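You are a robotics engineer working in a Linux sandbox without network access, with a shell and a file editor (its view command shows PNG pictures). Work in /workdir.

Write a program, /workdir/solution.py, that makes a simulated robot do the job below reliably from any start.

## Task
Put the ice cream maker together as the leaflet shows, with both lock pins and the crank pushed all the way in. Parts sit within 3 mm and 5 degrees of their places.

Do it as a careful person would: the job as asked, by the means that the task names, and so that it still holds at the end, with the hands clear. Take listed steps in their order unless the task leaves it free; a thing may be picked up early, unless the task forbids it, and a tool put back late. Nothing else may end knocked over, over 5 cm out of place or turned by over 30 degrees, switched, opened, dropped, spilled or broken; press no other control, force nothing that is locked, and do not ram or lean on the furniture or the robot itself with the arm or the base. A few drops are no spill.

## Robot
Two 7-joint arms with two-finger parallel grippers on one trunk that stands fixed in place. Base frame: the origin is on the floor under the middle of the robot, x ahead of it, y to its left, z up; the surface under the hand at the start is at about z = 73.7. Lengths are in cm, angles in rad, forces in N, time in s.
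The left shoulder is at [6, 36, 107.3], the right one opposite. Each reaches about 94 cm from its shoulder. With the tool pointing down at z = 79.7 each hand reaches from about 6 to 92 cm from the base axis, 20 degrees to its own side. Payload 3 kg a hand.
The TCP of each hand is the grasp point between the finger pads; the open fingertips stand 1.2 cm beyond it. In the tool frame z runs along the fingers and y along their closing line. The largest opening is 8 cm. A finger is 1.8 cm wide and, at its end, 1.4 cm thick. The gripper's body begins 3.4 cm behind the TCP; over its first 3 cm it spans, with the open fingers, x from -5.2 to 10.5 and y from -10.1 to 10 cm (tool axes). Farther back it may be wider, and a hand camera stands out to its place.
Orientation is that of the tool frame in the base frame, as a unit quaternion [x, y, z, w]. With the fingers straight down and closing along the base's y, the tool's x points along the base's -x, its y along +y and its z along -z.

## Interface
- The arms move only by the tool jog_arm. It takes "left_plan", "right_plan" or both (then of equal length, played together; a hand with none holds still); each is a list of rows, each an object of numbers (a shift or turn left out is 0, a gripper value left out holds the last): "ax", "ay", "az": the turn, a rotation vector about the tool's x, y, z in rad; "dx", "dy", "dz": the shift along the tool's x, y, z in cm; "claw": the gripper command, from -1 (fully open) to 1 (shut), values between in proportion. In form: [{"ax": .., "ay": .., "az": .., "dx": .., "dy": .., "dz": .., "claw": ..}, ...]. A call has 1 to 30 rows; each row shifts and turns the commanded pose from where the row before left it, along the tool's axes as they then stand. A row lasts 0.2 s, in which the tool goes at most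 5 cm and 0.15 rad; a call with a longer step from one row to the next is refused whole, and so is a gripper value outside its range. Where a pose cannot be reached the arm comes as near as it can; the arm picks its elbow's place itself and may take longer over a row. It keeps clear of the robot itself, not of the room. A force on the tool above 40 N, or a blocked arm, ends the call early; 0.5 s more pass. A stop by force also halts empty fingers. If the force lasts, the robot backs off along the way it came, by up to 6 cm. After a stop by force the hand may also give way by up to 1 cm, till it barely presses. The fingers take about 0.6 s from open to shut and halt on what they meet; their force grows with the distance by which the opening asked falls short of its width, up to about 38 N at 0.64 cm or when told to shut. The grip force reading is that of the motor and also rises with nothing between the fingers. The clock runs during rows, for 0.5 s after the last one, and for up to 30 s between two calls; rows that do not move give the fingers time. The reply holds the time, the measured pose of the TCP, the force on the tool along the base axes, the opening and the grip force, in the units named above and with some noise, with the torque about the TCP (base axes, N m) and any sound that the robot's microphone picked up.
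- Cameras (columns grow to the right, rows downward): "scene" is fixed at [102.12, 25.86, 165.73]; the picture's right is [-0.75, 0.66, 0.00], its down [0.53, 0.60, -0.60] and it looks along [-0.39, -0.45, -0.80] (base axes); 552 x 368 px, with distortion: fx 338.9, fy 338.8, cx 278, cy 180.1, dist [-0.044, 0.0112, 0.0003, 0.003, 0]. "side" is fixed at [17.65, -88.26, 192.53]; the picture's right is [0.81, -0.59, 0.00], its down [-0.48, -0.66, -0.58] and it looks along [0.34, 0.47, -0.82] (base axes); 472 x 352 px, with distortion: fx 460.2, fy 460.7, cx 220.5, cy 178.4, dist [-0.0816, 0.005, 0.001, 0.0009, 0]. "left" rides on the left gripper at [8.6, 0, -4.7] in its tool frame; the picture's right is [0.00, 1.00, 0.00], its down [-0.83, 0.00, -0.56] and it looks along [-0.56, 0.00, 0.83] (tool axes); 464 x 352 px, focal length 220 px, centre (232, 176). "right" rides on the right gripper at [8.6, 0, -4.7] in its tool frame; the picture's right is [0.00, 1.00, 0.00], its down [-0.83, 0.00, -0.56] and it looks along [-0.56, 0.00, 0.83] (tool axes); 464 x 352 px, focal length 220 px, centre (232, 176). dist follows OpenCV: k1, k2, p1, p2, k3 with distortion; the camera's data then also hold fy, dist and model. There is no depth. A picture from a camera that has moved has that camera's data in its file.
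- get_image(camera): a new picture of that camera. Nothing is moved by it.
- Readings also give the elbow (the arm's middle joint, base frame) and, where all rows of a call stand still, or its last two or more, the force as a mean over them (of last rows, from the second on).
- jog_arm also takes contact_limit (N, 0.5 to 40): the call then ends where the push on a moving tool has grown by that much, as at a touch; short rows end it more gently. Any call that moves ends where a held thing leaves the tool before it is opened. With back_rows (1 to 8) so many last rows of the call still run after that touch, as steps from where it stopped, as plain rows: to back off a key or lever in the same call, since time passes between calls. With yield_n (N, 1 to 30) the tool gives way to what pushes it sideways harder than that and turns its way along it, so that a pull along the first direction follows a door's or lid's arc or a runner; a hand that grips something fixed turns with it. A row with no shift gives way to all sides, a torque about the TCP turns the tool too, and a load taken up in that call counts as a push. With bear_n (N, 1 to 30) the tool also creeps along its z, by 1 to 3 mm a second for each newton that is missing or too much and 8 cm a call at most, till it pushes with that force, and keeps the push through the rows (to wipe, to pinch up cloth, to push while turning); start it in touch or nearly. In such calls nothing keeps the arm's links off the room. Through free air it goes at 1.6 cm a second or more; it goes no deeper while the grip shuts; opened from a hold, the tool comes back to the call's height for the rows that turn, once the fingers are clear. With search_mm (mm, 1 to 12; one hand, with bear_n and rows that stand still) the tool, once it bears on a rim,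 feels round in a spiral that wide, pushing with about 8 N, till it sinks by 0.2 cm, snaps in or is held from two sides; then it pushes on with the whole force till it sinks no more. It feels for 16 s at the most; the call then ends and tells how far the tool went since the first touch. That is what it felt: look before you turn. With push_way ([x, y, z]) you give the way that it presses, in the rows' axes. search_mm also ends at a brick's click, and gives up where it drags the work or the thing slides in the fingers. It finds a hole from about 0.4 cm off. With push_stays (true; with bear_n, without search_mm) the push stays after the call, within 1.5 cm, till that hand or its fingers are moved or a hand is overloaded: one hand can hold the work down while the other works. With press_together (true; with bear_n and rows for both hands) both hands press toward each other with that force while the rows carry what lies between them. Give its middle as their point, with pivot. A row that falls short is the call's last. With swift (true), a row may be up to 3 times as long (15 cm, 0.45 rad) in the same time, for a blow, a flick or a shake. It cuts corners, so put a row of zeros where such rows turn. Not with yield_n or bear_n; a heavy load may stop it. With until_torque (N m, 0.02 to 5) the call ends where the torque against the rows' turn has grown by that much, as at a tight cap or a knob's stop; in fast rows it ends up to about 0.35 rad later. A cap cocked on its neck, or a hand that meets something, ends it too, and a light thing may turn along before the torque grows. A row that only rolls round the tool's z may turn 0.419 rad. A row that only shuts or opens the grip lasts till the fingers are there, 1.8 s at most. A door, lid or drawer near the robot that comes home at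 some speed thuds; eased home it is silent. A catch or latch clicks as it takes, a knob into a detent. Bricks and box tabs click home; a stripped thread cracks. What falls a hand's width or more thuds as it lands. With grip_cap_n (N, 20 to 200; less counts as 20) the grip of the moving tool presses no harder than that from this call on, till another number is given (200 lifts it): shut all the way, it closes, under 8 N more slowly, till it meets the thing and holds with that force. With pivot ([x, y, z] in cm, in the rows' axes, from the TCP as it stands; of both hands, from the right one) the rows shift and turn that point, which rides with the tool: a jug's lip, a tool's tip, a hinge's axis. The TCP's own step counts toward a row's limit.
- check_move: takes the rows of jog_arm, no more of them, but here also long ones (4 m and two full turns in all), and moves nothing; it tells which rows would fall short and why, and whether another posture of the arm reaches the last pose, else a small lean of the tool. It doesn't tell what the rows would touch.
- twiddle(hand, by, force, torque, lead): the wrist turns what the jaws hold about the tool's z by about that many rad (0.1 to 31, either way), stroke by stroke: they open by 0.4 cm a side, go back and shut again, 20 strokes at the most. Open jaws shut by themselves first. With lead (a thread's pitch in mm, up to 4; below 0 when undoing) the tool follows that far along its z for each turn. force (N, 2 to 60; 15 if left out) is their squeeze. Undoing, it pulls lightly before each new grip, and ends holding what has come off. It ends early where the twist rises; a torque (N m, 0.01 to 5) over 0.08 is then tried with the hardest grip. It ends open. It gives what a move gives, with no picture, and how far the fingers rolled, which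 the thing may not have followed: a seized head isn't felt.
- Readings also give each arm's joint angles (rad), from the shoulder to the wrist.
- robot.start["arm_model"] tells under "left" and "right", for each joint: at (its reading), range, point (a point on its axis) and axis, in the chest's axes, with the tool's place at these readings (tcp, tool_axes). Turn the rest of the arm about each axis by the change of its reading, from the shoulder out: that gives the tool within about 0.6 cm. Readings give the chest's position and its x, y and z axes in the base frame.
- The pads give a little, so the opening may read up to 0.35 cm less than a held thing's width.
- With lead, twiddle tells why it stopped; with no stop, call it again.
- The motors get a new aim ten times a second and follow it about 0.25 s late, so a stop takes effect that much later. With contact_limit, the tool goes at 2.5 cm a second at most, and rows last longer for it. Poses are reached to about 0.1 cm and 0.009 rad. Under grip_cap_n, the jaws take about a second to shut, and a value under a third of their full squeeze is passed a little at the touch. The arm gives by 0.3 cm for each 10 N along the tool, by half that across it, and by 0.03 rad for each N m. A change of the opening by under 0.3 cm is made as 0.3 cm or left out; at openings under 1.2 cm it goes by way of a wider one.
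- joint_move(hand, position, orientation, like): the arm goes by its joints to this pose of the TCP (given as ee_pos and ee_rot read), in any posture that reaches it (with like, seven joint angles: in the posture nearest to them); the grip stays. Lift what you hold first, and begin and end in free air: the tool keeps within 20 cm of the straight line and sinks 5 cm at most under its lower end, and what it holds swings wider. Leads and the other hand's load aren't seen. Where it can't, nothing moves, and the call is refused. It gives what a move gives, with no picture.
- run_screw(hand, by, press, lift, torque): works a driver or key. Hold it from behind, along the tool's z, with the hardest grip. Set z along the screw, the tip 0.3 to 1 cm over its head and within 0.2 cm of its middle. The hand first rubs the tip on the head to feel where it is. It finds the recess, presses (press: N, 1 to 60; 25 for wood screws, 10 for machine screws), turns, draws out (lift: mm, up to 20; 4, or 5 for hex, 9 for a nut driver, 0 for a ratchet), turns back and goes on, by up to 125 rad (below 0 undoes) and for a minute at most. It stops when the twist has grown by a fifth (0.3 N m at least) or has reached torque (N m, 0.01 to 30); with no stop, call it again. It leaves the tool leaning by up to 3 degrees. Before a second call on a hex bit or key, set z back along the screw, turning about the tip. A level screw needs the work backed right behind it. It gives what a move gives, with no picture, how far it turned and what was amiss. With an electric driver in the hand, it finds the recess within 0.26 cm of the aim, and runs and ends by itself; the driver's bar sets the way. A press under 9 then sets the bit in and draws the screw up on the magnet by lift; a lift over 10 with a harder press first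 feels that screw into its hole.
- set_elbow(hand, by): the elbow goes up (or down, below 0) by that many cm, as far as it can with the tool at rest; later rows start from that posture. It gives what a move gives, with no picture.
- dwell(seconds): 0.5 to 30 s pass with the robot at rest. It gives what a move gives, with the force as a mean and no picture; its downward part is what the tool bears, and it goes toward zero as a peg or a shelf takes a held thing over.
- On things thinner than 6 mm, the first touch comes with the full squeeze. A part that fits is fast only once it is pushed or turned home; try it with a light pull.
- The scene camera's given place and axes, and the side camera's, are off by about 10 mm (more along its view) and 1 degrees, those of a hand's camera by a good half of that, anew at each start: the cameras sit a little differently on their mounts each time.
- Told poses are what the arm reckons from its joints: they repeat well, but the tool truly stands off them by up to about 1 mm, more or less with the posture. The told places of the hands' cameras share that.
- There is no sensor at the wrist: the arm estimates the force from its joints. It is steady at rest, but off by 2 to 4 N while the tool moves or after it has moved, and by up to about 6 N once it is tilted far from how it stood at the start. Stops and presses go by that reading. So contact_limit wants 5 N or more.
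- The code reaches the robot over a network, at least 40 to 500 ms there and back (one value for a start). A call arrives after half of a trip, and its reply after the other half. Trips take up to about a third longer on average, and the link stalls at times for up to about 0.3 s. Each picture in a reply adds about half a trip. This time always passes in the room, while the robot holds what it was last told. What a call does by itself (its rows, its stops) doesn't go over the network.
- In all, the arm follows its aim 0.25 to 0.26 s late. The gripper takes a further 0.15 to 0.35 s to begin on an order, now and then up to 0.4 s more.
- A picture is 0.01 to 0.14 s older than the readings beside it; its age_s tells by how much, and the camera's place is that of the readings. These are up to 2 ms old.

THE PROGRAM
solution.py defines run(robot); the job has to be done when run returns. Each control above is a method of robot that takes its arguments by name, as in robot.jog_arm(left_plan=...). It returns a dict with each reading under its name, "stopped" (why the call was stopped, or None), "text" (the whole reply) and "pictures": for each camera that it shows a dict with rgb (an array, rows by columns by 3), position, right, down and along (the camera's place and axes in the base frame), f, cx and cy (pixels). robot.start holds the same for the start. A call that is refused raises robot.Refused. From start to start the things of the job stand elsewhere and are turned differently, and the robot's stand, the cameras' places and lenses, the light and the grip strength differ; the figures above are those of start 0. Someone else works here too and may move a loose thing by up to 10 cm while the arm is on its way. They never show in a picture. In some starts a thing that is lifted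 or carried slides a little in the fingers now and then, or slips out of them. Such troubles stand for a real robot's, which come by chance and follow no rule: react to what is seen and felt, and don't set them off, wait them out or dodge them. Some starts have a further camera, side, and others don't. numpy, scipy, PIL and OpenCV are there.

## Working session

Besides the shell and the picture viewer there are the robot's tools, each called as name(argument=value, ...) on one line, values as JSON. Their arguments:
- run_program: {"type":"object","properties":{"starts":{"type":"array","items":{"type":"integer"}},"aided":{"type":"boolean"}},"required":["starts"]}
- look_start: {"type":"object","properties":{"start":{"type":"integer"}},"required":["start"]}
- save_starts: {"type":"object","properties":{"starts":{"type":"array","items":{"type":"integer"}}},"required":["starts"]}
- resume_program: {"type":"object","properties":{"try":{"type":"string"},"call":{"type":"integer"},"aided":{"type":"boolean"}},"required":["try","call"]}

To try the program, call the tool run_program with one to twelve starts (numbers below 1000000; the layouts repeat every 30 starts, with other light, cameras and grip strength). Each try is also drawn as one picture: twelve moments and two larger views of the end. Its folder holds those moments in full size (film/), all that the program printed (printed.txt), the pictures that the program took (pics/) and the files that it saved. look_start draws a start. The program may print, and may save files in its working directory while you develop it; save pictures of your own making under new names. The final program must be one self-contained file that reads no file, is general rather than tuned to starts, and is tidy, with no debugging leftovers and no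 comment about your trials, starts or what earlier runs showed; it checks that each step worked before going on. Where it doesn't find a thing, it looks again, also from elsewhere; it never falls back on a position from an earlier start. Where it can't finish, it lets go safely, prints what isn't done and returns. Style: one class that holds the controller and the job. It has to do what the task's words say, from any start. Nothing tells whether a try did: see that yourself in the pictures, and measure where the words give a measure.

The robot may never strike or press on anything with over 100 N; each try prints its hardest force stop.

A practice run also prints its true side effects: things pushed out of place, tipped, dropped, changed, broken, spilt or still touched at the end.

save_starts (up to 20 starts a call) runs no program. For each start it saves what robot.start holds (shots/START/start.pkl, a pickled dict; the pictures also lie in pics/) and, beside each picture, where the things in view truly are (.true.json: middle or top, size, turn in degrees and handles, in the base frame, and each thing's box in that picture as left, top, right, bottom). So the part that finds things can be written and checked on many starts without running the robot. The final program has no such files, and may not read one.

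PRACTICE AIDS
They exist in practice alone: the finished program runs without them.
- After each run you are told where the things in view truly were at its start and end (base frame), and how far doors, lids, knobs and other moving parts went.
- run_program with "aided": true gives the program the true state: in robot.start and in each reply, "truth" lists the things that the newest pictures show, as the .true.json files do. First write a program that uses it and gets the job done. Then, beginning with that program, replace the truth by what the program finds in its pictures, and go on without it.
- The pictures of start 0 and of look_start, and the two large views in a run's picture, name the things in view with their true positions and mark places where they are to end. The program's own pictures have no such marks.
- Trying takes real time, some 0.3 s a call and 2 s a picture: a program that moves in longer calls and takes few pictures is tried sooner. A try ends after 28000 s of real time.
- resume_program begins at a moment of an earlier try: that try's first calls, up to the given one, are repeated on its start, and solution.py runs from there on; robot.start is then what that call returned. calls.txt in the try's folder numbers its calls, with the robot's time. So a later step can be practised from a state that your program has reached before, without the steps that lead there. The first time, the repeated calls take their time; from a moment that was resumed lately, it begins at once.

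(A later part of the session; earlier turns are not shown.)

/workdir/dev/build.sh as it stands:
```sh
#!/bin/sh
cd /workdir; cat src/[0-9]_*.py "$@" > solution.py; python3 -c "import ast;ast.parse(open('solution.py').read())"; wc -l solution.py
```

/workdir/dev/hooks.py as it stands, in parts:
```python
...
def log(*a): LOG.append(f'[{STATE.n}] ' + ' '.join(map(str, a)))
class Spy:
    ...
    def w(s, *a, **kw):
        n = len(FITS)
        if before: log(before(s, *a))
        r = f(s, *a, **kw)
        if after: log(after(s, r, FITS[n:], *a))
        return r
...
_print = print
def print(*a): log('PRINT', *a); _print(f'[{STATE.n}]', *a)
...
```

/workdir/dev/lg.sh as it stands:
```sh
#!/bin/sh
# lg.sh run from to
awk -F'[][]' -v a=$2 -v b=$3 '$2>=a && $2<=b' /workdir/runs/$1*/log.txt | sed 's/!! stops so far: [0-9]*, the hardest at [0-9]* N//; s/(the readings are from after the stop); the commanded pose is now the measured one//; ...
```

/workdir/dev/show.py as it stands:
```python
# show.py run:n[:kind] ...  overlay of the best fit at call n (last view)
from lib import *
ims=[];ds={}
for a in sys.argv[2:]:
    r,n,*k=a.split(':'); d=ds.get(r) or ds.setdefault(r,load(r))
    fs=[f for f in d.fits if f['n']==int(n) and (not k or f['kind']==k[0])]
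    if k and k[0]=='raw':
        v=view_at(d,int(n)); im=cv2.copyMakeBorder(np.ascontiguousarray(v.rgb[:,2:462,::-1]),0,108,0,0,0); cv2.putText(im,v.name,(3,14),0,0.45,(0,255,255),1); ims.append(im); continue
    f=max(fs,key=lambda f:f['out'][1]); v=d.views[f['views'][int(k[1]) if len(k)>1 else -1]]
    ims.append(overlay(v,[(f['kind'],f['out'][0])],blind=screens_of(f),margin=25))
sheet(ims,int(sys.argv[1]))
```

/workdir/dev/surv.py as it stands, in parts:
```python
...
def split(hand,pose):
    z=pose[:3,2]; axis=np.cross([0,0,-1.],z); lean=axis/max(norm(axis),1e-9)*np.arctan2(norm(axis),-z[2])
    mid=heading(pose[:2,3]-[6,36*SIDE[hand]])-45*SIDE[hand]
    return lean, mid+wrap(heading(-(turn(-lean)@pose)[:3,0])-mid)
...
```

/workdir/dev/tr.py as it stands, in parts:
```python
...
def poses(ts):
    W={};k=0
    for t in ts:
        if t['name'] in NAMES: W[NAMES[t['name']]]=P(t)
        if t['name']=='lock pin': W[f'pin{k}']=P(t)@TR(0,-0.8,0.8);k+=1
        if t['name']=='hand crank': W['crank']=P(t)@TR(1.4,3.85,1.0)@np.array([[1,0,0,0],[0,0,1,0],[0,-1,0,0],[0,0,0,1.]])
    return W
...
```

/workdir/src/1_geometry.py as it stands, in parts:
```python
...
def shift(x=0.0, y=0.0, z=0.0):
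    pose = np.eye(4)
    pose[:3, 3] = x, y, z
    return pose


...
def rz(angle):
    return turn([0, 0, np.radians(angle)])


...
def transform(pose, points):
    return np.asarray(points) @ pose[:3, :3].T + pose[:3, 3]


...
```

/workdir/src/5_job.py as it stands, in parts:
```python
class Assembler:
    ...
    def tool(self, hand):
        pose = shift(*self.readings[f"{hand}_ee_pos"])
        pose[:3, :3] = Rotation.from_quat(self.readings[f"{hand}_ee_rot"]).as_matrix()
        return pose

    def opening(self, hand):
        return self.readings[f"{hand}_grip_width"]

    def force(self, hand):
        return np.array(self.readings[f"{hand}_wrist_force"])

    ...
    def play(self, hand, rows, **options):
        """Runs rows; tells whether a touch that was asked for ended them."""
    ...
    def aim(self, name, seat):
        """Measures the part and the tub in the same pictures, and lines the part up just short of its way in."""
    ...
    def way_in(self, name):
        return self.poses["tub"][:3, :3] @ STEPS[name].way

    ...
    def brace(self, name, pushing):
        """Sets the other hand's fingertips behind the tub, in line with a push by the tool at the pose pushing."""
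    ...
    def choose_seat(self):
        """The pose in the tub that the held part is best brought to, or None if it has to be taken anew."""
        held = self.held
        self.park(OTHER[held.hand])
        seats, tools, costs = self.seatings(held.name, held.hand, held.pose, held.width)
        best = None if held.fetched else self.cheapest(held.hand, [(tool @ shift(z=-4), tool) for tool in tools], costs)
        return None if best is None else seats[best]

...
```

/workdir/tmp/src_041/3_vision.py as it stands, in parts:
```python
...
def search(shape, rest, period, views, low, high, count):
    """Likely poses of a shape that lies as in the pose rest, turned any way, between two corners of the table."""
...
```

View /workdir/tmp/a.png

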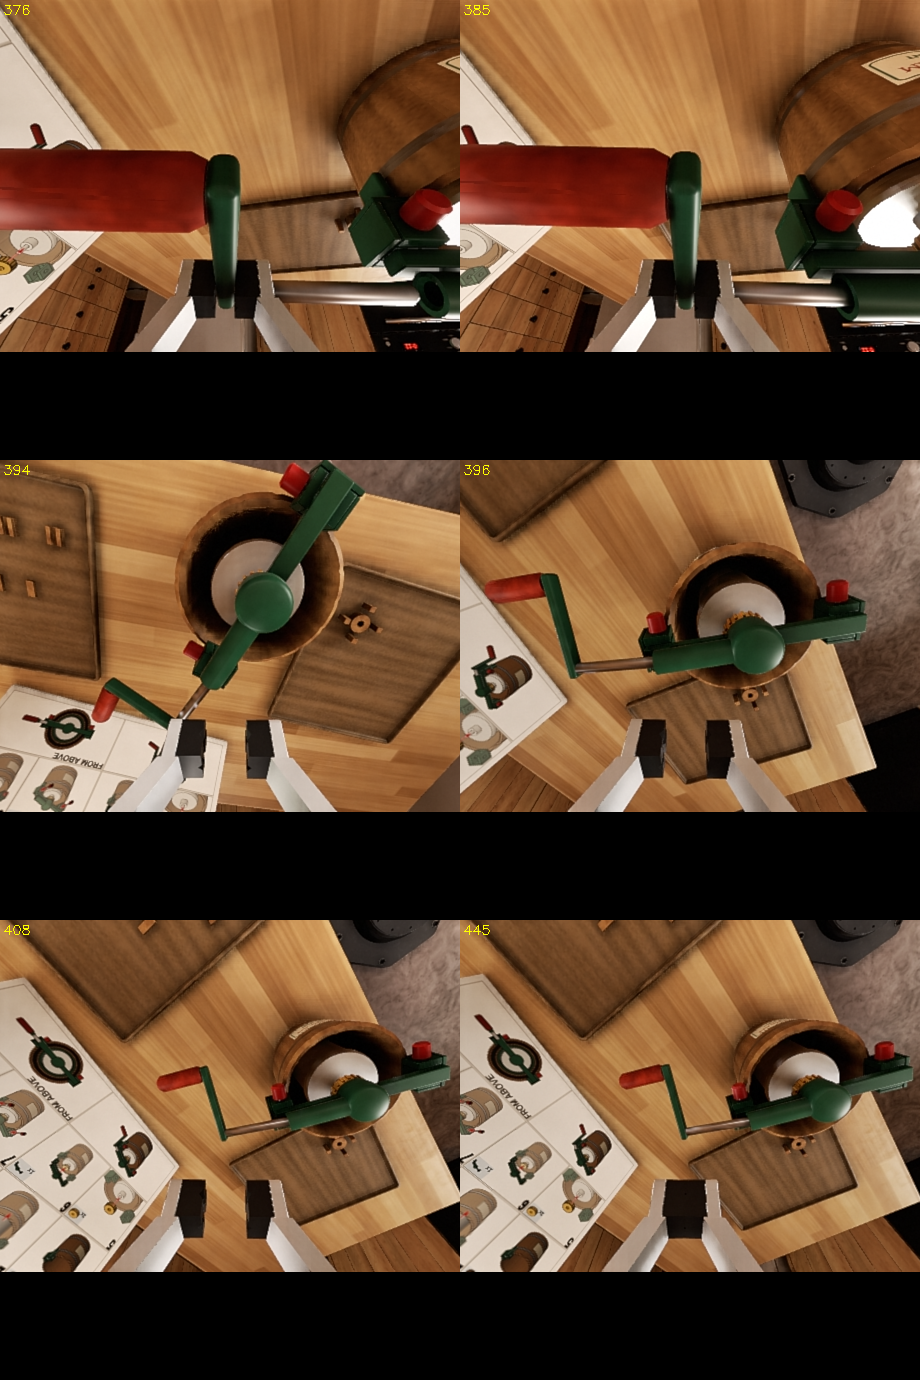

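```bash
cd /workdir; cat > tmp/pushes.py <<'EOF'
import glob,re,sys,numpy as np
want=sys.argv[1]
for d in sorted(glob.glob('runs/04[2-9]_*')+glob.glob('runs/05*_*')):
    try: L=open(d+'/log.txt').read().split('\n')
    except: continue
    cur=None; out=[]; p0=None
    for l in L:
        m=re.search(r'ATTEMPT (.*) t=',l)
        if m: cur=m.group(1)
        if cur is None or not cur.startswith(want): continue
        m=re.search(r'\. r (\S+) (\d+) t \S+ \[(.*?)\] F \[(.*?)\]',l)
        if m:
            p=np.array(m.group(3).split(),float); F=np.array(m.group(4).split(),float); w=m.group(1)
            if 'aim>settle' in w or 'press_in>travel' in w: p0=p
            if w.endswith(('start_in>feel','feel_round','push_home>feel')) and p0 is not None:
                tag='R' if 'round' in w else 's' if 'start_in' in w else 'P' if 'press' in w else 'p'
                out.append(f"{tag}{np.linalg.norm((p-p0)[:2]):.1f}/{np.linalg.norm(F[:2]):.0f}{'!' if 'stopped' in l else ''}")
        m=re.search(r'INSPECT \S+( \d)? (\w+) \[ *(\S+)',l)
        if m: out.append(f'[{m.group(3)}]')
    print(d[5:],' '.join(out[:16]))
EOF
python3 tmp/pushes.py crank
```

```text
042_start310 s1.8/18 p3.3/23 p4.9/22 p6.7/25 p7.2/7! [-0.03] [0.02]
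042_start311 s1.5/6! R2.0/9 s1.9/15 p3.2/19 p4.7/24 p7.0/19 p7.0/3! [-0.05] [-0.05]
042_start320 s2.3/11 p3.8/7 p5.2/12 p6.8/9 p6.9/4! [-0.01] [0.01]
042_start331 s2.1/12 p3.6/13 p5.2/12 p6.8/14 p7.1/5! [-0.06] [0.12]
042_start335 s2.0/13 p3.6/12 p5.1/11 p6.7/13 p6.9/3! [-0.05] [0.03]
042_start347 s1.9/15 p3.6/14 p5.2/14 p6.8/15 p7.1/4! [-0.01] [0.06]
042_start348 s1.9/15 p3.5/16 p5.2/14 p6.7/16 p7.1/6! [-0.05] [-0.05]
042_start350 s1.6/4! R2.1/9 p1.9/15 p3.2/34 p2.8/7! [4.48] P1.3/5 P1.7/20 P3.9/17 P5.9/18 P5.9/9! [-0.04]
043_start351 s1.9/18 p3.6/16 p5.3/17 p6.7/17 p7.1/5! [-0.03] [0.09]
043_start352 s2.2/11 p3.7/11 p5.3/11 p6.7/13 p7.0/3! [0.07] [0.05]
043_start353 s1.8/18 p3.4/21 p5.0/20 p6.8/20 p7.0/5! [0.] [0.06] [0.03]
043_start354 s2.3/11 p3.8/9 p5.3/9 p6.7/8 p7.1/5! [-0.03] [-0.03]
043_start355 s2.1/15 p3.7/18 p5.2/18 p6.9/18 p7.3/4! [0.06] [0.01] [-0.07]
043_start356 s2.2/12 p3.7/11 p5.2/12 p6.9/13 p7.3/4! [-0.02] [-0.06] [-0.02]
043_start357 s1.9/18 p3.4/19 p5.0/21 p6.7/24 p7.0/4! [0.05] [-0.04]
043_start358 s2.0/14 p3.7/13 p5.2/12 p6.8/12 p7.0/4! [-0.04] [0.07]
044_start359 s2.0/11 p3.6/13 p5.2/14 p6.7/14 p7.0/4! [0.08] [-0.05]
044_start360 s2.4/11 p3.9/10 p5.4/11 p6.9/11 p7.2/7! [0.05] [0.06]
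044_start362 s2.3/11 p3.9/11 p5.4/10 p6.8/14 p7.1/7! [0.05] [0.02] [-0.01]
044_start363 s2.2/10 p3.6/11 p5.2/11 p6.8/12 p7.2/3! [-0.05] [-0.]
044_start364 s1.8/15 p3.2/21 p5.0/17 p6.8/17 p7.1/4! [-0.04] [0.04]
044_start366 s1.8/16 p3.5/16 p5.0/18 p6.9/19 p7.0/3! [-0.01] [-0.01]
044_start367 s1.9/18 p3.4/21 p5.0/20 p6.9/21 p7.2/8! [-0.05] [0.04]
044_start368 s0.9/4! R7.7/8! s0.5/5! R2.9/5! p2.3/15 p4.4/17 p6.8/16 p6.8/3! [0.01] [0.1]
045_start369 s2.3/10 p3.8/8 p5.4/10 p6.8/10 p7.1/6! [0.02] [0.02]
045_start372 s1.8/18 p3.4/18 p5.1/18 p6.7/18 p7.1/6! [0.02] [0.03]
045_start373 s2.0/16 p3.4/18 p5.0/18 p6.8/18 p7.2/5! [-0.08] [0.03]
045_start374 s1.1/4! R6.0/11! p5.5/11 p6.7/10 p7.1/4! [0.03] [-0.03] [0.11]
045_start375 s1.8/17 p3.4/15 p5.1/17 p6.7/17 p7.0/6! [-0.01] [0.01]
045_start376 s1.8/19 p3.3/23 p5.1/23 p6.7/23 p7.1/6! [-0.01] [0.08]
045_start379 s2.2/10 p3.8/10 p5.3/9 p6.8/11 p7.0/2! [0.09] [-0.07]
045_start380 s1.8/15 p3.5/16 p5.1/17 p6.8/18 p7.0/5! [0.05] [-0.05]
046_start383 s1.0/7! R8.3/17 s1.9/16 p3.6/17 p5.1/17 p6.9/18 p7.1/5! [-0.03] [0.02]
046_start387 s2.3/9 p3.9/9 p5.3/9 p6.8/10 p7.1/4! [0.02] [-0.02] [-0.03]
046_start392 s1.8/4! R3.2/4! p2.4/6! [4.48] P1.0/8 P2.0/19 P2.5/1! [4.58] P1.4/2 P2.2/13 P2.9/1! [4.55] P1.4/1 P2.2/12 P2.8/0! [4.55]
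046_start398 s2.2/11 p3.6/11 p5.3/12 p6.8/13 p6.9/4! [0.02] [0.09]
046_start400 s2.2/14 p3.6/14 p5.3/13 p6.8/12 p7.0/4! [-0.01] [0.08]
046_start405 s2.4/11 p3.9/8 p5.4/10 p6.7/8 p6.9/4! [0.04] [-0.01]
046_start410 s1.8/15 p3.5/14 p5.2/15 p6.8/13 p6.9/4! [0.12] [-0.02]
046_start416 s2.3/9 p3.8/9 p5.4/9 p6.7/10 p7.1/6! [0.08] [-0.09]
```

```bash
cd /workdir; cat dev/resume.py; sh dev/lg.sh 046_start392 379 380 900; grep -n "start_in\|push_home" runs/042_start350/log.txt | tail -32 | cut -c1-520 | sed 's/  */ /g' | head -14;  sh dev/lg.sh 046_start383 350 366 600
```

```text
# resume.py run n [extra.py] : builds solution.py that goes on from the snapshot at call n
import sys,glob,pickle,base64,zlib,os
d=pickle.load(open(glob.glob(f'/workdir/runs/{sys.argv[1]}*/dump.pkl')[0],'rb')); n=int(sys.argv[2])
assert n in d['snaps'],sorted(d['snaps'])
open('/workdir/tmp/resume.py','w').write(f'''
import base64, zlib
def begin(robot):
    job = Assembler.__new__(Assembler); vars(job).update(pickle.loads(zlib.decompress(base64.b64decode({base64.b64encode(zlib.compress(d['snaps'][n]))!r}))))
    job.robot = robot; STATE.n = {n}; vars(job).setdefault("drawn", []); vars(job).setdefault("missed_at", np.zeros(3)); vars(job).setdefault("ground", np.concatenate([job.cloud(t) for t in TRAY.values()])[:, :2])
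    if job.held: job.held.mishaps = 0
    return job
def first(job): pass
def work(job):
    first(job); job.survey = lambda: None; install = job.install
    job.install = lambda name: None if name in job.done or name not in ONLY else install(name)
    job.run()
ONLY = list(STEPS)
''')
os.system('sh /workdir/dev/build.sh dev/hooks.py tmp/resume.py '+' '.join(sys.argv[3:]))
[379] . r push_in>start_in>feel 28 t 860.8 [ 76.59 -18.56 92.24] F [ 4. -1. -2.] w 0.77 26.7 j 0.8 {'cl': 18.9} Fo [-0. 1. 2.] [54.08, -2.36, 89.1] !! stopped in row 28 (right hand): the force on the tool changed by as much as was asked; the commanded pose now lies on the row's line, as far along as the tool got
[380] . r push_in>start_in>feel_round 10 t 869.1 [ 75.26 -18.12 92.86] F [ 4. -1. -3.] w 0.77 26.8 j 0.8 {'bear_n': 27, 'search_mm': 5, 'push_way': [0.028696668188021253, 0.9993902110016658, -0.01989239525426352]} Fo [-1. 0. 2.] [53.8, -2.24, 88.95] !! the right tool went since the first touch: [-1.34, 0.43, 0.62] | stopped in row 10 (right hand): it sank and bears again, or is held from two sides; the commanded pose is now the measured one
376:[366] . l push_in>push_home 1 t 774.0 [71.98 13.81 88.78] F [3. 3. 3.] w 0.0 18.7 j 0.3 Fo [-2. -2. 1.] [65.52, 8.41, 88.51] 
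377:[367] . r push_in>push_home>feel 11 t 777.0 [66.71 9.37 88.5 ] F [-3. -6. 2.] w 1.5 24.6 j 0.6 {'contact_limit': 20} Fo [2. 3. 4.] [71.98, 13.83, 88.75] 
378:[368] . r push_in>push_home>feel 26 t 780.0 [67.38 9.79 88.51] F [ 1. -4. -1.] w 1.5 23.9 j 0.6 {'contact_limit': 12} Fo [3. 2. 2.] [72.33, 14.24, 88.91] !! stopped in row 11 (right hand): the force on the tool changed by as much as was asked; the commanded pose now lies on the row's line, as far along as the tool got
379:[369] . r push_in>push_home>move 1 t 780.9 [67.31 9.73 88.51] F [ 4. -2. -2.] w 1.5 24.2 j 0.6 Fo [2. 2. 3.] [72.31, 14.23, 88.91] 
426:[414] . r push_in>start_in>feel 24 t 870.4 [55.39 21. 88.61] F [-3. -4. 1.] w 1.49 24.1 j 0.3 {'contact_limit': 11.899999999999999} Fo [3. 5. 1.] [61.88, 26.5, 88.85] 
428:[416] . l push_in>push_home 1 t 871.9 [61.89 26.5 88.87] F [2. 4. 1.] w 0.0 18.8 j 0.2 Fo [-3. -3. 1.] [55.39, 21.01, 88.61] 
429:[417] . r push_in>push_home>feel 11 t 874.9 [56.61 22.01 88.58] F [-4. -4. -1.] w 1.49 24.2 j 0.3 {'contact_limit': 20} Fo [3. 5. 1.] [61.92, 26.54, 88.88] 
430:[418] . r push_in>push_home>feel 25 t 877.7 [57.12 22.55 88.54] F [0. 2. 0.] w 1.5 24.1 j 0.3 {'contact_limit': 12} Fo [4. 4. 0.] [62.22, 26.92, 89.04] !! stopped in row 10 (right hand): the force on the tool changed by as much as was asked; the commanded pose now lies on the row's line, as far along as the tool got
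431:[419] . r push_in>push_home>move 1 t 878.7 [57.07 22.48 88.58] F [-1. 4. -1.] w 1.5 24.2 j 0.3 Fo [2. 2. 1.] [62.18, 26.9, 89.04] 
478:[464] . r push_in>start_in>feel 28 t 960.2 [73.47 4.25 90.98] F [ 4. -2. 0.] w 0.78 24.1 j 0.3 {'contact_limit': 18.9} Fo [-0. -0. 2.] [57.75, 26.91, 89.04] !! stopped in row 28 (right hand): the force on the tool changed by as much as was asked; the commanded pose now lies on the row's line, as far along as the tool got
479:[465] . r push_in>start_in>feel_round 10 t 977.3 [72.84 4.43 90.64] F [ 9. -2. -2.] w 0.88 24.1 j 0.3 {'bear_n': 27, 'search_mm': 5, 'push_way': [0.021207226114678207, 0.9997634376096912, -0.004829324939800834]} Fo [-2. 3. 1.] [57.67, 27.04, 89.06] !! the right tool went since the first touch: [-0.66, 0.16, -0.37]
480:[466] . r push_in>start_in>settle>move 2 t 978.5 [73.22 4.57 90.9 ] F [5. 2. 2.] w 0.8 24.3 j 0.3 Fo [-1. 2. 2.] [57.67, 27.03, 89.07] 
481:[467] . r push_in>start_in>settle 1 t 979.5 [73.37 4.38 90.88] F [1. 4. 2.] w 0.8 24.2 j 0.3 Fo [1. 0. 2.] [57.69, 26.94, 89.07] 
482:[468] . r push_in>start_in>settle 1 t 980.4 [73.46 4.3 90.84] F [-0. 4. 2.] w 0.78 24.3 j 0.3 Fo [ 1. -0. 2.] [57.68, 26.96, 89.05] 
[350] . r push_in>aim>move 3 t 637.1 [71.18 3.87 96.18] F [ 0. -1. -2.] w 0.76 36.0 j 0.4 
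[351] held crank n=9 v=1 share 0.38 moved 0.07 err [-0.08 0.04 -0.47] yaw -0.3 tilt 90.3/5 inhand [-1.62 0.36 1.33] short 3.8 askew 0
[351] refit ok framed tub n=1 v=2 share 0.55 moved 0.07 err [-0. -0.04 -0.1 ] yaw 0.6 tilt 0.0/0
[352] . r push_in>aim>move 4 t 639.2 [74.01 2.11 92.23] F [0. 1. 0.] w 0.76 36.2 j 0.4 
[353] held crank n=9 v=1 share 0.38 moved 0.08 err [-0.08 0.03 -0.41] yaw -0.1 tilt 89.5/6 inhand [-1.58 0.36 1.26] short 7.1 askew 1
[354] . r push_in>aim>settle>move 1 t 640.3 [73.79 2.19 92.23] F [ 1. -0. -0.] w 0.76 35.9 j 0.4 
[355] . r push_in>aim>settle 1 t 641.1 [73.73 2.29 92.31] F [ 1. -1. -1.] w 0.76 35.8 j 0.4 
[356] . r push_in>aim>settle 1 t 641.9 [73.76 2.32 92.21] F [ 1. -0. -1.] w 0.76 36.1 j 0.4 
[357] . r push_in>start_in>feel 28 t 647.7 [72.76 2.59 92.38] F [ 6. -4. -0.] w 0.77 36.3 j 0.4 {'cl': 18.9} Fo [-1. 0. -2.] [51.19, 21.56, 89.16] !! stopped in row 26 (right hand): the force on the tool changed by as much as was asked; the commanded pose now lies on the row's line, as far along as the tool got
[358] . r push_in>start_in>feel_round 10 t 656.1 [68.06 8.29 93.06] F [16. -7. 0.] w 2.05 36.0 j 0.4 {'bear_n': 27, 'search_mm': 5, 'push_way': [0.013978022694748437, 0.9999013429423399, -0.0013853749132134638]} Fo [-16. 4. -5.] [50.68, 21.68, 88.87] !! the right tool went since the first touch: [-4.69, 5.69, 0.7]
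[359] . r push_in>start_in>settle>move 4 t 657.5 [68.38 6.38 92.31] F [18. -6. -0.] w 2.36 36.3 j 0.4 Fo [-16. 5. -4.] [50.7, 21.73, 88.9] 
[360] . r push_in>start_in>settle 1 t 658.2 [68.32 6.28 92.31] F [18. -6. -0.] w 2.36 36.1 j 0.4 Fo [-17. 6. -5.] [50.65, 21.76, 88.89] 
[361] . r push_in>start_in>settle 1 t 659.0 [68.24 6.39 92.28] F [19. -8. 1.] w 2.36 35.8 j 0.4 Fo [-17. 7. -5.] [50.62, 21.81, 88.88] 
[362] . l push_in>start_in>move 4 t 660.4 [51.23 21.32 89.17] F [-23. 7. -6.] w 0.0 27.9 j 0.2 Fo [21. -9. -2.] [68.33, 6.29, 91.99] 
[363] held crank n=30 v=1 share 0.17 moved 0.14 err [-1.34 -1.86 -0.12] yaw 39.2 tilt 100.6/8 inhand [-1.17 0.34 0.94] short 0.1 askew 1
[364] . r push_in>start_in>move 24 t 666.4 [73.6 3.33 91.97] F [-4. 5. -2.] w 0.77 35.4 j 0.4 Fo [-2. 2. -1.] [51.95, 21.16, 89.65] 
[364] PRINT crank: the right arm did not get where it should
[366] . l work>recover>move 6 t 669.8 [51.98 21.08 96.81] F [-1. 0. -3.] w 0.0 27.8 j 0.2 
```

```bash
cd /workdir; python3 tmp/pushes.py pin
```

```text
042_start310 s0.6/1! R1.6/1! s1.7/4! s0.7/1! R1.6/1! s1.2/2! s2.1/7 p3.7/8 p4.3/6! [-0.02] s2.1/8 p3.6/11 p4.3/4! [-0.03]
042_start311 s2.1/4 p3.6/6 p4.4/2! [-0.02] s2.1/4 p3.7/5 p4.2/1! [-0.04]
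042_start320 s2.1/5 p3.7/2 p4.4/2! [-0.04] s2.0/5 p3.6/5 p4.2/3! [-0.22]
042_start331 s2.0/5 p3.8/4 p4.3/2! [-0.02] s2.3/5 p3.7/5 p4.2/2! [-0.09]
042_start335 s2.2/4 p3.7/6 p4.2/3! [-0.01] s2.2/6 p3.7/6 p4.1/4! [-0.01]
042_start347 s2.4/5 p3.6/6 p4.6/2! [-0.03] s2.3/7 p3.7/9 p4.3/2! [-0.02]
042_start348 s2.0/7 p3.6/9 p4.5/4! [0.] s2.1/5 p3.7/4 p4.1/1! [-0.04]
042_start350 s2.1/4 p3.6/7 p4.4/4! [-0.02] s2.1/5 p3.7/6 p4.4/2! [-0.01]
043_start351 s2.2/5 p3.6/6 p4.3/2! [-0.11] s1.7/3! R5.0/3! p3.6/9 p4.3/4! [-0.1]
043_start352 s2.1/6 p3.7/6 p4.3/3! [-0.01] s2.1/7 p3.7/7 p4.6/3! [-0.02]
043_start353 s2.2/8 p3.8/10 p4.8/4! [-0.03] s2.0/11 p3.7/10 p4.9/2! [-0.02]
043_start354 s2.1/7 p3.6/9 p4.8/3! [-0.01] s2.1/4 p3.7/5 p4.4/5! [-0.04]
043_start355 s1.9/8 p2.7/8 p3.7/8 p5.0/0! [-0.03] s2.2/8 p3.6/7 p4.3/5! [0.04]
043_start356 s2.0/9 p3.7/6 p4.6/1! [-0.] s2.0/8 p3.8/8 p4.7/2! [0.04]
043_start357 s2.0/6 p3.6/6 p4.9/3! [-0.1] s2.1/8 p3.6/8 p4.6/4! [0.02]
043_start358 s1.9/5 p3.7/5 p4.2/3! [-0.01] s2.4/5 p3.6/6 p4.3/2! [-0.09]
044_start359 s2.2/4 p3.7/6 p4.3/3! [-0.04] s2.1/6 p3.6/7 p4.4/3! [-0.11]
044_start360 s2.0/5 p3.7/6 p4.4/4! [-0.02] s2.0/6 p3.8/6 p4.5/4! [0.07]
044_start362 s2.1/5 p3.8/5 p4.3/1! [0.] s2.0/7 p3.8/6 p4.5/3! [-0.1]
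044_start363 s2.1/4 p3.6/4 p4.3/1! [-0.04] s2.1/8 p3.8/8 p4.5/4! [-0.09]
044_start364 s2.1/6 p3.8/6 p4.8/3! [0.] s2.1/5 p3.7/4 p4.1/3! [-0.05]
044_start366 s2.1/6 p3.8/6 p5.0/3! [-0.04] s2.1/7 p3.7/6 p4.5/1! [-0.12]
044_start367 s2.1/6 p3.7/4 p4.3/3! [-0.02] s2.1/4 p3.7/8 p4.1/6! [-0.04]
044_start368 s2.1/5 p3.7/4 p4.2/3! [-0.04] s2.0/8 p3.8/8 p4.4/2! [-0.04]
045_start369 s2.1/4 p3.7/3 p4.5/1! [-0.03] s2.1/4 p3.8/5 p4.3/1! [-0.09]
045_start372 s2.1/5 p3.8/6 p4.4/5! [-0.03] s1.9/7 p3.8/6 p4.9/3! [0.08]
045_start373 s2.0/10 p3.5/9 p4.6/3! [-0.02] s2.0/6 p3.7/7 p4.2/2! [-0.06]
045_start374 s2.1/3 p3.7/4 p4.5/1! [-0.04] s2.0/4 p3.8/5 p4.4/2! [-0.03]
045_start375 s2.1/3 p3.7/3 p4.8/1! [-0.01] s2.0/8 p3.8/9 p4.7/3! [-0.05]
045_start376 s2.0/4 p3.7/5 p4.0/4! [-0.04] s2.0/4 p3.6/6 p4.6/3! [-0.01]
045_start379 s2.1/4 p3.7/4 p4.2/1! [-0.02] s2.1/5 p3.8/6 p4.2/2! [-0.05]
045_start380 s2.2/6 p3.8/5 p4.5/2! [-0.04] s2.1/2 p3.6/7 p4.2/1! [0.01]
046_start383 s2.1/7 p3.8/6 p4.1/3! [-0.01] s2.1/6 p3.6/5 p4.2/1! [-0.11]
046_start387 s2.3/5 p3.7/6 p4.3/2! [-0.15] s2.1/6 p3.6/6 p4.2/2! [-0.03]
046_start392 s2.0/6 p3.6/12 p4.8/2! [-0.01] s2.1/4 p3.7/2 p4.3/2! [-0.11]
046_start398 s2.2/4 p3.7/6 p4.1/2! [-0.02] s2.3/5 p3.7/6 p4.6/3! [-0.12]
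046_start400 s2.0/5 p3.7/6 p4.4/0! [-0.03] s2.0/6 p3.8/5 p4.3/2! [-0.12]
046_start405 s2.0/11 p3.7/10 p5.0/3! [-0.02] s2.1/7 p3.7/6 p4.3/2! [-0.03]
046_start410 s2.0/9 p3.7/9 p4.7/3! [-0.02] s2.1/7 p3.5/16 p4.7/3! [0.02]
046_start416 s2.0/4 p3.5/6 p4.4/4! [-0.09] s2.1/5 p3.7/7 p4.3/1! [-0.02]
```

```bash
cd /workdir; cat > tmp/x0.py <<'EOF'
def tell(job, tag):
    o = job.robot.get_image(camera='scene'); ts = {t['name']: t for t in o['truth']}
    tub, cr, fr = ts['ice cream tub'], ts['hand crank'], ts['gear frame']
    T = inv(shift(*fr['centre']) @ rz(tub['yaw'])); R = rz(-tub['yaw'])[:3, :3]
    if not hasattr(job, 'p0'): job.p0 = job.tool('right')[:3, 3], job.tool('left')[:3, 3], np.array(fr['centre'])
    _print(tag, 'R', (R @ (job.tool('right')[:3, 3] - job.p0[0])).round(1), (R @ job.force('right')).round(), 'L', (R @ (job.tool('left')[:3, 3] - job.p0[1])).round(1), (R @ job.force('left')).round(),
           'fr', (R @ (fr['centre'] - job.p0[2])).round(1), 'cr', transform(T, cr['centre']).round(1), 'tilt', tub['tilt'], fr['tilt'], cr['tilt'], 'yaw', cr['yaw'] - tub['yaw'], job.opening('right'), '!' if job.readings['stopped'] else '')
EOF
cat > tmp/x1.py <<'EOF'
def work(job):
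    job.readings = job.robot.start
    seat = job.choose_seat(); name = 'crank'
    job.brace(name, job.poses["tub"] @ seat @ inv(job.held.pose)); job.aim(name, seat)
    way = job.way_in(name); tell(job, 0)
    d = (way @ job.tool('right')[:3, :3]) * 0.1
    for k in range(1, 20):
        stop = job.play('right', [dict(dx=d[0], dy=d[1], dz=d[2])] * 3, contact_limit=30); tell(job, round(k * 0.3, 1))
        if stop or norm(job.force('right')) > 33: break
EOF
python3 dev/resume.py 046_start392 363 tmp/x0.py tmp/x1.py
```

```text
1679 solution.py
```

resume_program(try="046_start392", call=363, aided=true)

```text
start 392: the program ran to its end; ended at 898 s after 56 calls; force stops 0; side effects: icecream tub is still touched; icecream crank is still touched; picture: runs/047_start392/film.png
truly, at the start (base frame, cm): ice cream tub middle [76.1, -14.1, 81.7], turned -180.0 degrees; cream can middle [72.7, 19.9, 80.1], turned 171.0 degrees; dasher middle [72.0, 8.3, 81.8], turned -108.0 degrees; can cover middle [89.5, 15.3, 76.0], turned -108.0 degrees; drive gear middle [85.8, 3.9, 75.3], turned -108.0 degrees; gear frame middle [73.7, -48.9, 77.6], turned 63.0 degrees; lock pin middle [57.6, -34.0, 75.5], turned -104.0 degrees; lock pin middle [56.2, -39.8, 75.5], turned -104.0 degrees; hand crank middle [59.7, -45.6, 75.7], turned -104.0 degrees; gear tray middle [64.0, -44.3, 74.9], turned -104.0 degrees
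truly, at the end (base frame, cm): ice cream tub middle [63.6, -8.0, 81.8], turned -31.0 degrees; cream can middle [63.6, -8.1, 80.8], turned -160.0 degrees; dasher middle [63.5, -8.0, 82.9], turned -121.0 degrees; can cover middle [63.6, -8.0, 86.7], turned 132.0 degrees; drive gear middle [63.5, -8.0, 88.5], turned -79.0 degrees; gear frame middle [63.4, -7.9, 90.0], turned -31.0 degrees; lock pin middle [56.0, -4.6, 88.1], turned -30.0 degrees; lock pin middle [69.9, -12.9, 88.4], turned -32.0 degrees; hand crank middle [71.5, -17.5, 91.5], turned -33.0 degrees; ice cream maker leaflet middle [99.4, -36.0, 87.4], turned -113.0 degrees; can tray middle [81.1, 12.2, 75.6], turned -108.0 degrees; gear tray middle [64.1, -44.2, 74.9], turned -104.0 degrees
[-0.  0. -1.] L [-0. -0.  0.] [0. 1. 1.] fr [0. 0. 0.] cr [15.4 -3.8  1.6] tilt 0 0 0 yaw 0.0 0.77 
1.2 R [-1.1 -0.1  0. ] [ 2.  2. -3.] L [-0. -0.  0.] [0. 1. 1.] fr [-0.1 -0.1  0. ] cr [15.2 -3.8  1.6] tilt 0 0 0 yaw 0.0 0.77 
1.5 R [-1.2 -0.2  0.1] [ 6.  2. -2.] L [ 0. -0. -0.] [1. 1. 1.] fr [-0.1 -0.1  0.1] cr [15.2 -3.7  1.5] tilt 0 0 0 yaw 1.0 0.77 
1.8 R [-1.3 -0.2  0.1] [ 9.  1. -1.] L [-0.1 -0.  -0. ] [-2.  1.  2.] fr [-0.2 -0.   0.1] cr [15.1 -3.8  1.6] tilt 0 0 0 yaw -1.0 0.77 
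2.1 R [-1.6 -0.2  0.1] [11.  2. -2.] L [-0.1 -0.  -0. ] [-5.  1.  2.] fr [-0.3 -0.1  0.1] cr [15.  -4.   1.6] tilt 1 1 1 yaw -1.0 0.77 
2.4 R [-1.7 -0.3  0.2] [14.  3. -1.] L [-0.2 -0.1 -0. ] [-8.  1.  2.] fr [-0.4 -0.   0.2] cr [14.9 -4.   1.5] tilt 1 1 1 yaw -1.0 0.77 
2.7 R [-2.  -0.4  0.2] [16.  3. -1.] L [-0.3 -0.1 -0.1] [-10.   1.   2.] fr [-0.5 -0.1  0.2] cr [14.8 -4.   1.5] tilt 1 1 1 yaw -2.0 0.77 
3.0 R [-2.1 -0.3  0.2] [18.  3. -1.] L [-0.4 -0.1 -0.1] [-12.   1.   2.] fr [-0.6 -0.   0.2] cr [14.7 -4.   1.6] tilt 1 2 1 yaw -2.0 0.77 
3.3 R [-2.5 -0.4  0.2] [17.  3. -0.] L [-0.4 -0.1 -0.1] [-13.   1.   2.] fr [-0.6 -0.   0.2] cr [14.4 -4.1  1.5] tilt 1 1 1 yaw -2.0 0.8 
3.6 R [-2.8 -0.4  0.2] [18.  3. -0.] L [-0.4 -0.1 -0.1] [-12.   1.   2.] fr [-0.6 -0.   0.2] cr [14.  -4.1  1.5] tilt 1 1 1 yaw -2.0 0.8 
3.9 R [-3.1 -0.3  0.2] [17.  2. -0.] L [-0.4 -0.1 -0.1] [-12.   1.   2.] fr [-0.6 -0.   0.2] cr [13.7 -4.   1.5] tilt 1 1 1 yaw -2.0 0.8 
4.2 R [-3.4 -0.4  0.2] [18.  3. -1.] L [-0.4 -0.1 -0.1] [-12.   1.   2.] fr [-0.6 -0.   0.2] cr [13.4 -4.1  1.5] tilt 1 1 1 yaw -2.0 0.8 
4.5 R [-3.7 -0.3  0.2] [16.  2. -0.] L [-0.4 -0.1 -0.1] [-12.   1.   2.] fr [-0.6 -0.   0.2] cr [13.1 -4.1  1.5] tilt 1 1 1 yaw -2.0 0.8 
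4.8 R [-3.9 -0.3  0.2] [17.  1.  0.] L [-0.4 -0.1 -0.1] [-12.   1.   2.] fr [-0.6 -0.   0.2] cr [12.8 -4.1  1.5] tilt 1 1 1 yaw -2.0 0.77 
5.1 R [-4.3 -0.3  0.1] [17.  2. -0.] L [-0.4 -0.1 -0.1] [-12.   1.   2.] fr [-0.6 -0.   0.1] cr [12.5 -4.1  1.6] tilt 1 1 1 yaw -2.0 0.77 
5.4 R [-4.6 -0.3  0.2] [17.  2. -0.] L [-0.4 -0.1 -0.1] [-12.   1.   2.] fr [-0.6 -0.   0.2] cr [12.2 -4.   1.5] tilt 1 1 1 yaw -2.0 0.77 
5.7 R [-4.8 -0.3  0.2] [16.  2. -1.] L [-0.4 -0.1 -0.1] [-13.   1.   2.] fr [-0.6 -0.   0.2] cr [11.9 -4.1  1.5] tilt 1 1 1 yaw -2.0 0.77 
END can [0.1 -0.1 -1. ] 1; das [-0.1 -0.1 1.1] 1; cov [0. 0. 4.9] 1; gea [-0.1 -0.1 6.7] 1; fra [-0.2 -0.  8.2] 1; pin [-8.3 -1.  6.3] 12; pin [7.9 -1.  6.6] 9; cra [11.7 -4.1 9.7] 1
cpu 2 pics 4 done 7 MB 256
```

```bash
cd /workdir; grep "held crank" runs/046_start383/log.txt runs/045_start374/log.txt runs/044_start368/log.txt | cut -c6-200; cd dev; python3 show.py 3 046_start383:351:crank 046_start383:353:crank 046_start383:353:raw
```

```text
046_start383/log.txt:[338]   held crank n=32 v=1 share 0.45 moved 0.40 err [ 0.2   0.15 -0.12] yaw -0.8 tilt 87.7/0 inhand [-1.93  0.49  1.46] short 21.2 askew 36
046_start383/log.txt:[349]   held crank n=9 v=1 share 0.39 moved 0.15 err [-0.12  0.05 -0.45] yaw 0.4 tilt 92.7/3 inhand [-1.61  0.43  1.3 ] short 11.9 askew 1
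046_start383/log.txt:[351]   held crank n=9 v=1 share 0.38 moved 0.07 err [-0.08  0.04 -0.47] yaw -0.3 tilt 90.3/5 inhand [-1.62  0.36  1.33] short 3.8 askew 0
046_start383/log.txt:[353]   held crank n=9 v=1 share 0.38 moved 0.08 err [-0.08  0.03 -0.41] yaw -0.1 tilt 89.5/6 inhand [-1.58  0.36  1.26] short 7.1 askew 1
046_start383/log.txt:[363]   held crank n=30 v=1 share 0.17 moved 0.14 err [-1.34 -1.86 -0.12] yaw 39.2 tilt 100.6/8 inhand [-1.17  0.34  0.94] short 0.1 askew 1
046_start383/log.txt:[381]   held crank n=9 v=1 share 0.16 moved 0.05 err [-1.04 -1.6  -0.02] yaw 0.1 tilt 93.4/25 inhand [-1.13  0.32  0.94] short -37.2 askew 48
046_start383/log.txt:[428]   held crank n=31 v=1 share 0.54 moved 0.93 err [-0.07  0.02 -0.11] yaw 0.4 tilt 91.5/2 inhand [-2.33  0.34  1.67] short -36.9 askew 30
046_start383/log.txt:[438]   held crank n=9 v=1 share 0.46 moved 0.17 err [ 0.04  0.21 -0.12] yaw 0.2 tilt 89.7/0 inhand [-2.46  0.41  1.75] short 11.8 askew 0
046_start383/log.txt:[440]   held crank n=9 v=1 share 0.45 moved 0.06 err [ 0.03  0.23 -0.11] yaw 0.3 tilt 90.2/1 inhand [-2.48  0.41  1.69] short 3.8 askew 0
046_start383/log.txt:[442]   held crank n=9 v=1 share 0.47 moved 0.06 err [ 0.09  0.16 -0.12] yaw 0.5 tilt 89.7/0 inhand [-2.46  0.36  1.69] short 7.1 askew 1
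046_start383/log.txt:[445]   held crank n=9 v=1 share 0.43 moved 0.07 err [ 0.06  0.18 -0.13] yaw 0.1 tilt 89.7/0 inhand [-2.48  0.33  1.75] short 5.0 askew 2
045_start374/log.txt:[337]   held crank n=26 v=1 share 0.54 moved 0.13 err [ 0.08 -0.01 -0.15] yaw -0.6 tilt 89.2/0 inhand [-1.71  0.36  0.81] short 21.6 askew 49
045_start374/log.txt:[346]   held crank n=1 v=1 share 0.48 moved 0.07 err [-0.05 -0.01  0.01] yaw -0.3 tilt 89.4/0 inhand [-1.76  0.33  0.78] short 11.9 askew 1
045_start374/log.txt:[348]   held crank n=27 v=1 share 0.60 moved 0.52 err [-0.05  0.03 -0.53] yaw -0.3 tilt 92.8/3 inhand [-1.64  0.28  1.54] short 3.8 askew 0
045_start374/log.txt:[350]   held crank n=1 v=1 share 0.48 moved 0.18 err [ 0.    0.06 -0.41] yaw -0.5 tilt 88.5/5 inhand [-1.71  0.32  1.38] short 7.1 askew 0
045_start374/log.txt:[360]   held crank n=29 v=1 share 0.57 moved 0.19 err [-0.01  0.03 -0.23] yaw -1.2 tilt 73.3/17 inhand [-2.22  0.31  1.1 ] short 2.0 askew 2
044_start368/log.txt:[342]   held crank n=27 v=1 share 0.46 moved 0.30 err [ 0.26 -0.01 -0.31] yaw 0.3 tilt 88.9/1 inhand [-2.03  0.21  1.12] short 19.9 askew 50
044_start368/log.txt:[351]   held crank n=1 v=1 share 0.42 moved 0.06 err [ 0.29  0.17 -0.41] yaw 0.0 tilt 89.2/2 inhand [-2.06  0.22  1.17] short 10.7 askew 0
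044_start368/log.txt:[353]   held crank n=1 v=1 share 0.41 moved 0.08 err [ 0.31  0.13 -0.46] yaw 0.3 tilt 90.0/3 inhand [-2.11  0.23  1.23] short 3.8 askew 0
044_start368/log.txt:[355]   held crank n=1 v=1 share 0.38 moved 0.08 err [ 0.34  0.23 -0.44] yaw 0.5 tilt 89.6/3 inhand [-2.16  0.27  1.19] short 7.2 askew 0
044_start368/log.txt:[364]   held crank n=22 v=1 share 0.13 moved 0.10 err [-0.95 -1.67  0.44] yaw 34.3 tilt 110.3/7 inhand [-1.64  0.2   1.54] short 1.2 askew 2
044_start368/log.txt:[382]   held crank n=1 v=1 share 0.27 moved 0.23 err [-0.73 -0.79  0.53] yaw -1.4 tilt 91.9/6 inhand [-1.41  0.18  1.58] short 21.3 askew 14
044_start368/log.txt:[412]   held crank n=25 v=1 share 0.52 moved 0.97 err [ 0.1   0.02 -0.18] yaw 0.8 tilt 93.7/2 inhand [-2.21  0.36  1.79] short 20.4 askew 17
044_start368/log.txt:[423]   held crank n=1 v=1 share 0.41 moved 0.27 err [ 0.24 -0.1  -0.18] yaw -0.0 tilt 90.5/1 inhand [-2.04  0.15  1.74] short 11.9 askew 1
044_start368/log.txt:[425]   held crank n=1 v=1 share 0.42 moved 0.07 err [ 0.27 -0.02 -0.15] yaw -1.2 tilt 90.4/1 inhand [-2.11  0.14  1.73] short 3.8 askew 1
044_start368/log.txt:[427]   held crank n=1 v=1 share 0.43 moved 0.05 err [ 0.3  -0.07 -0.19] yaw -1.1 tilt 89.7/1 inhand [-2.11  0.1   1.72] short 7.1 askew 0
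044_start368/log.txt:[435]   held crank n=1 v=1 share 0.44 moved 0.07 err [ 0.31 -0.03 -0.19] yaw -0.9 tilt 89.7/1 inhand [-2.11  0.16  1.72] short 4.9 askew 1
```

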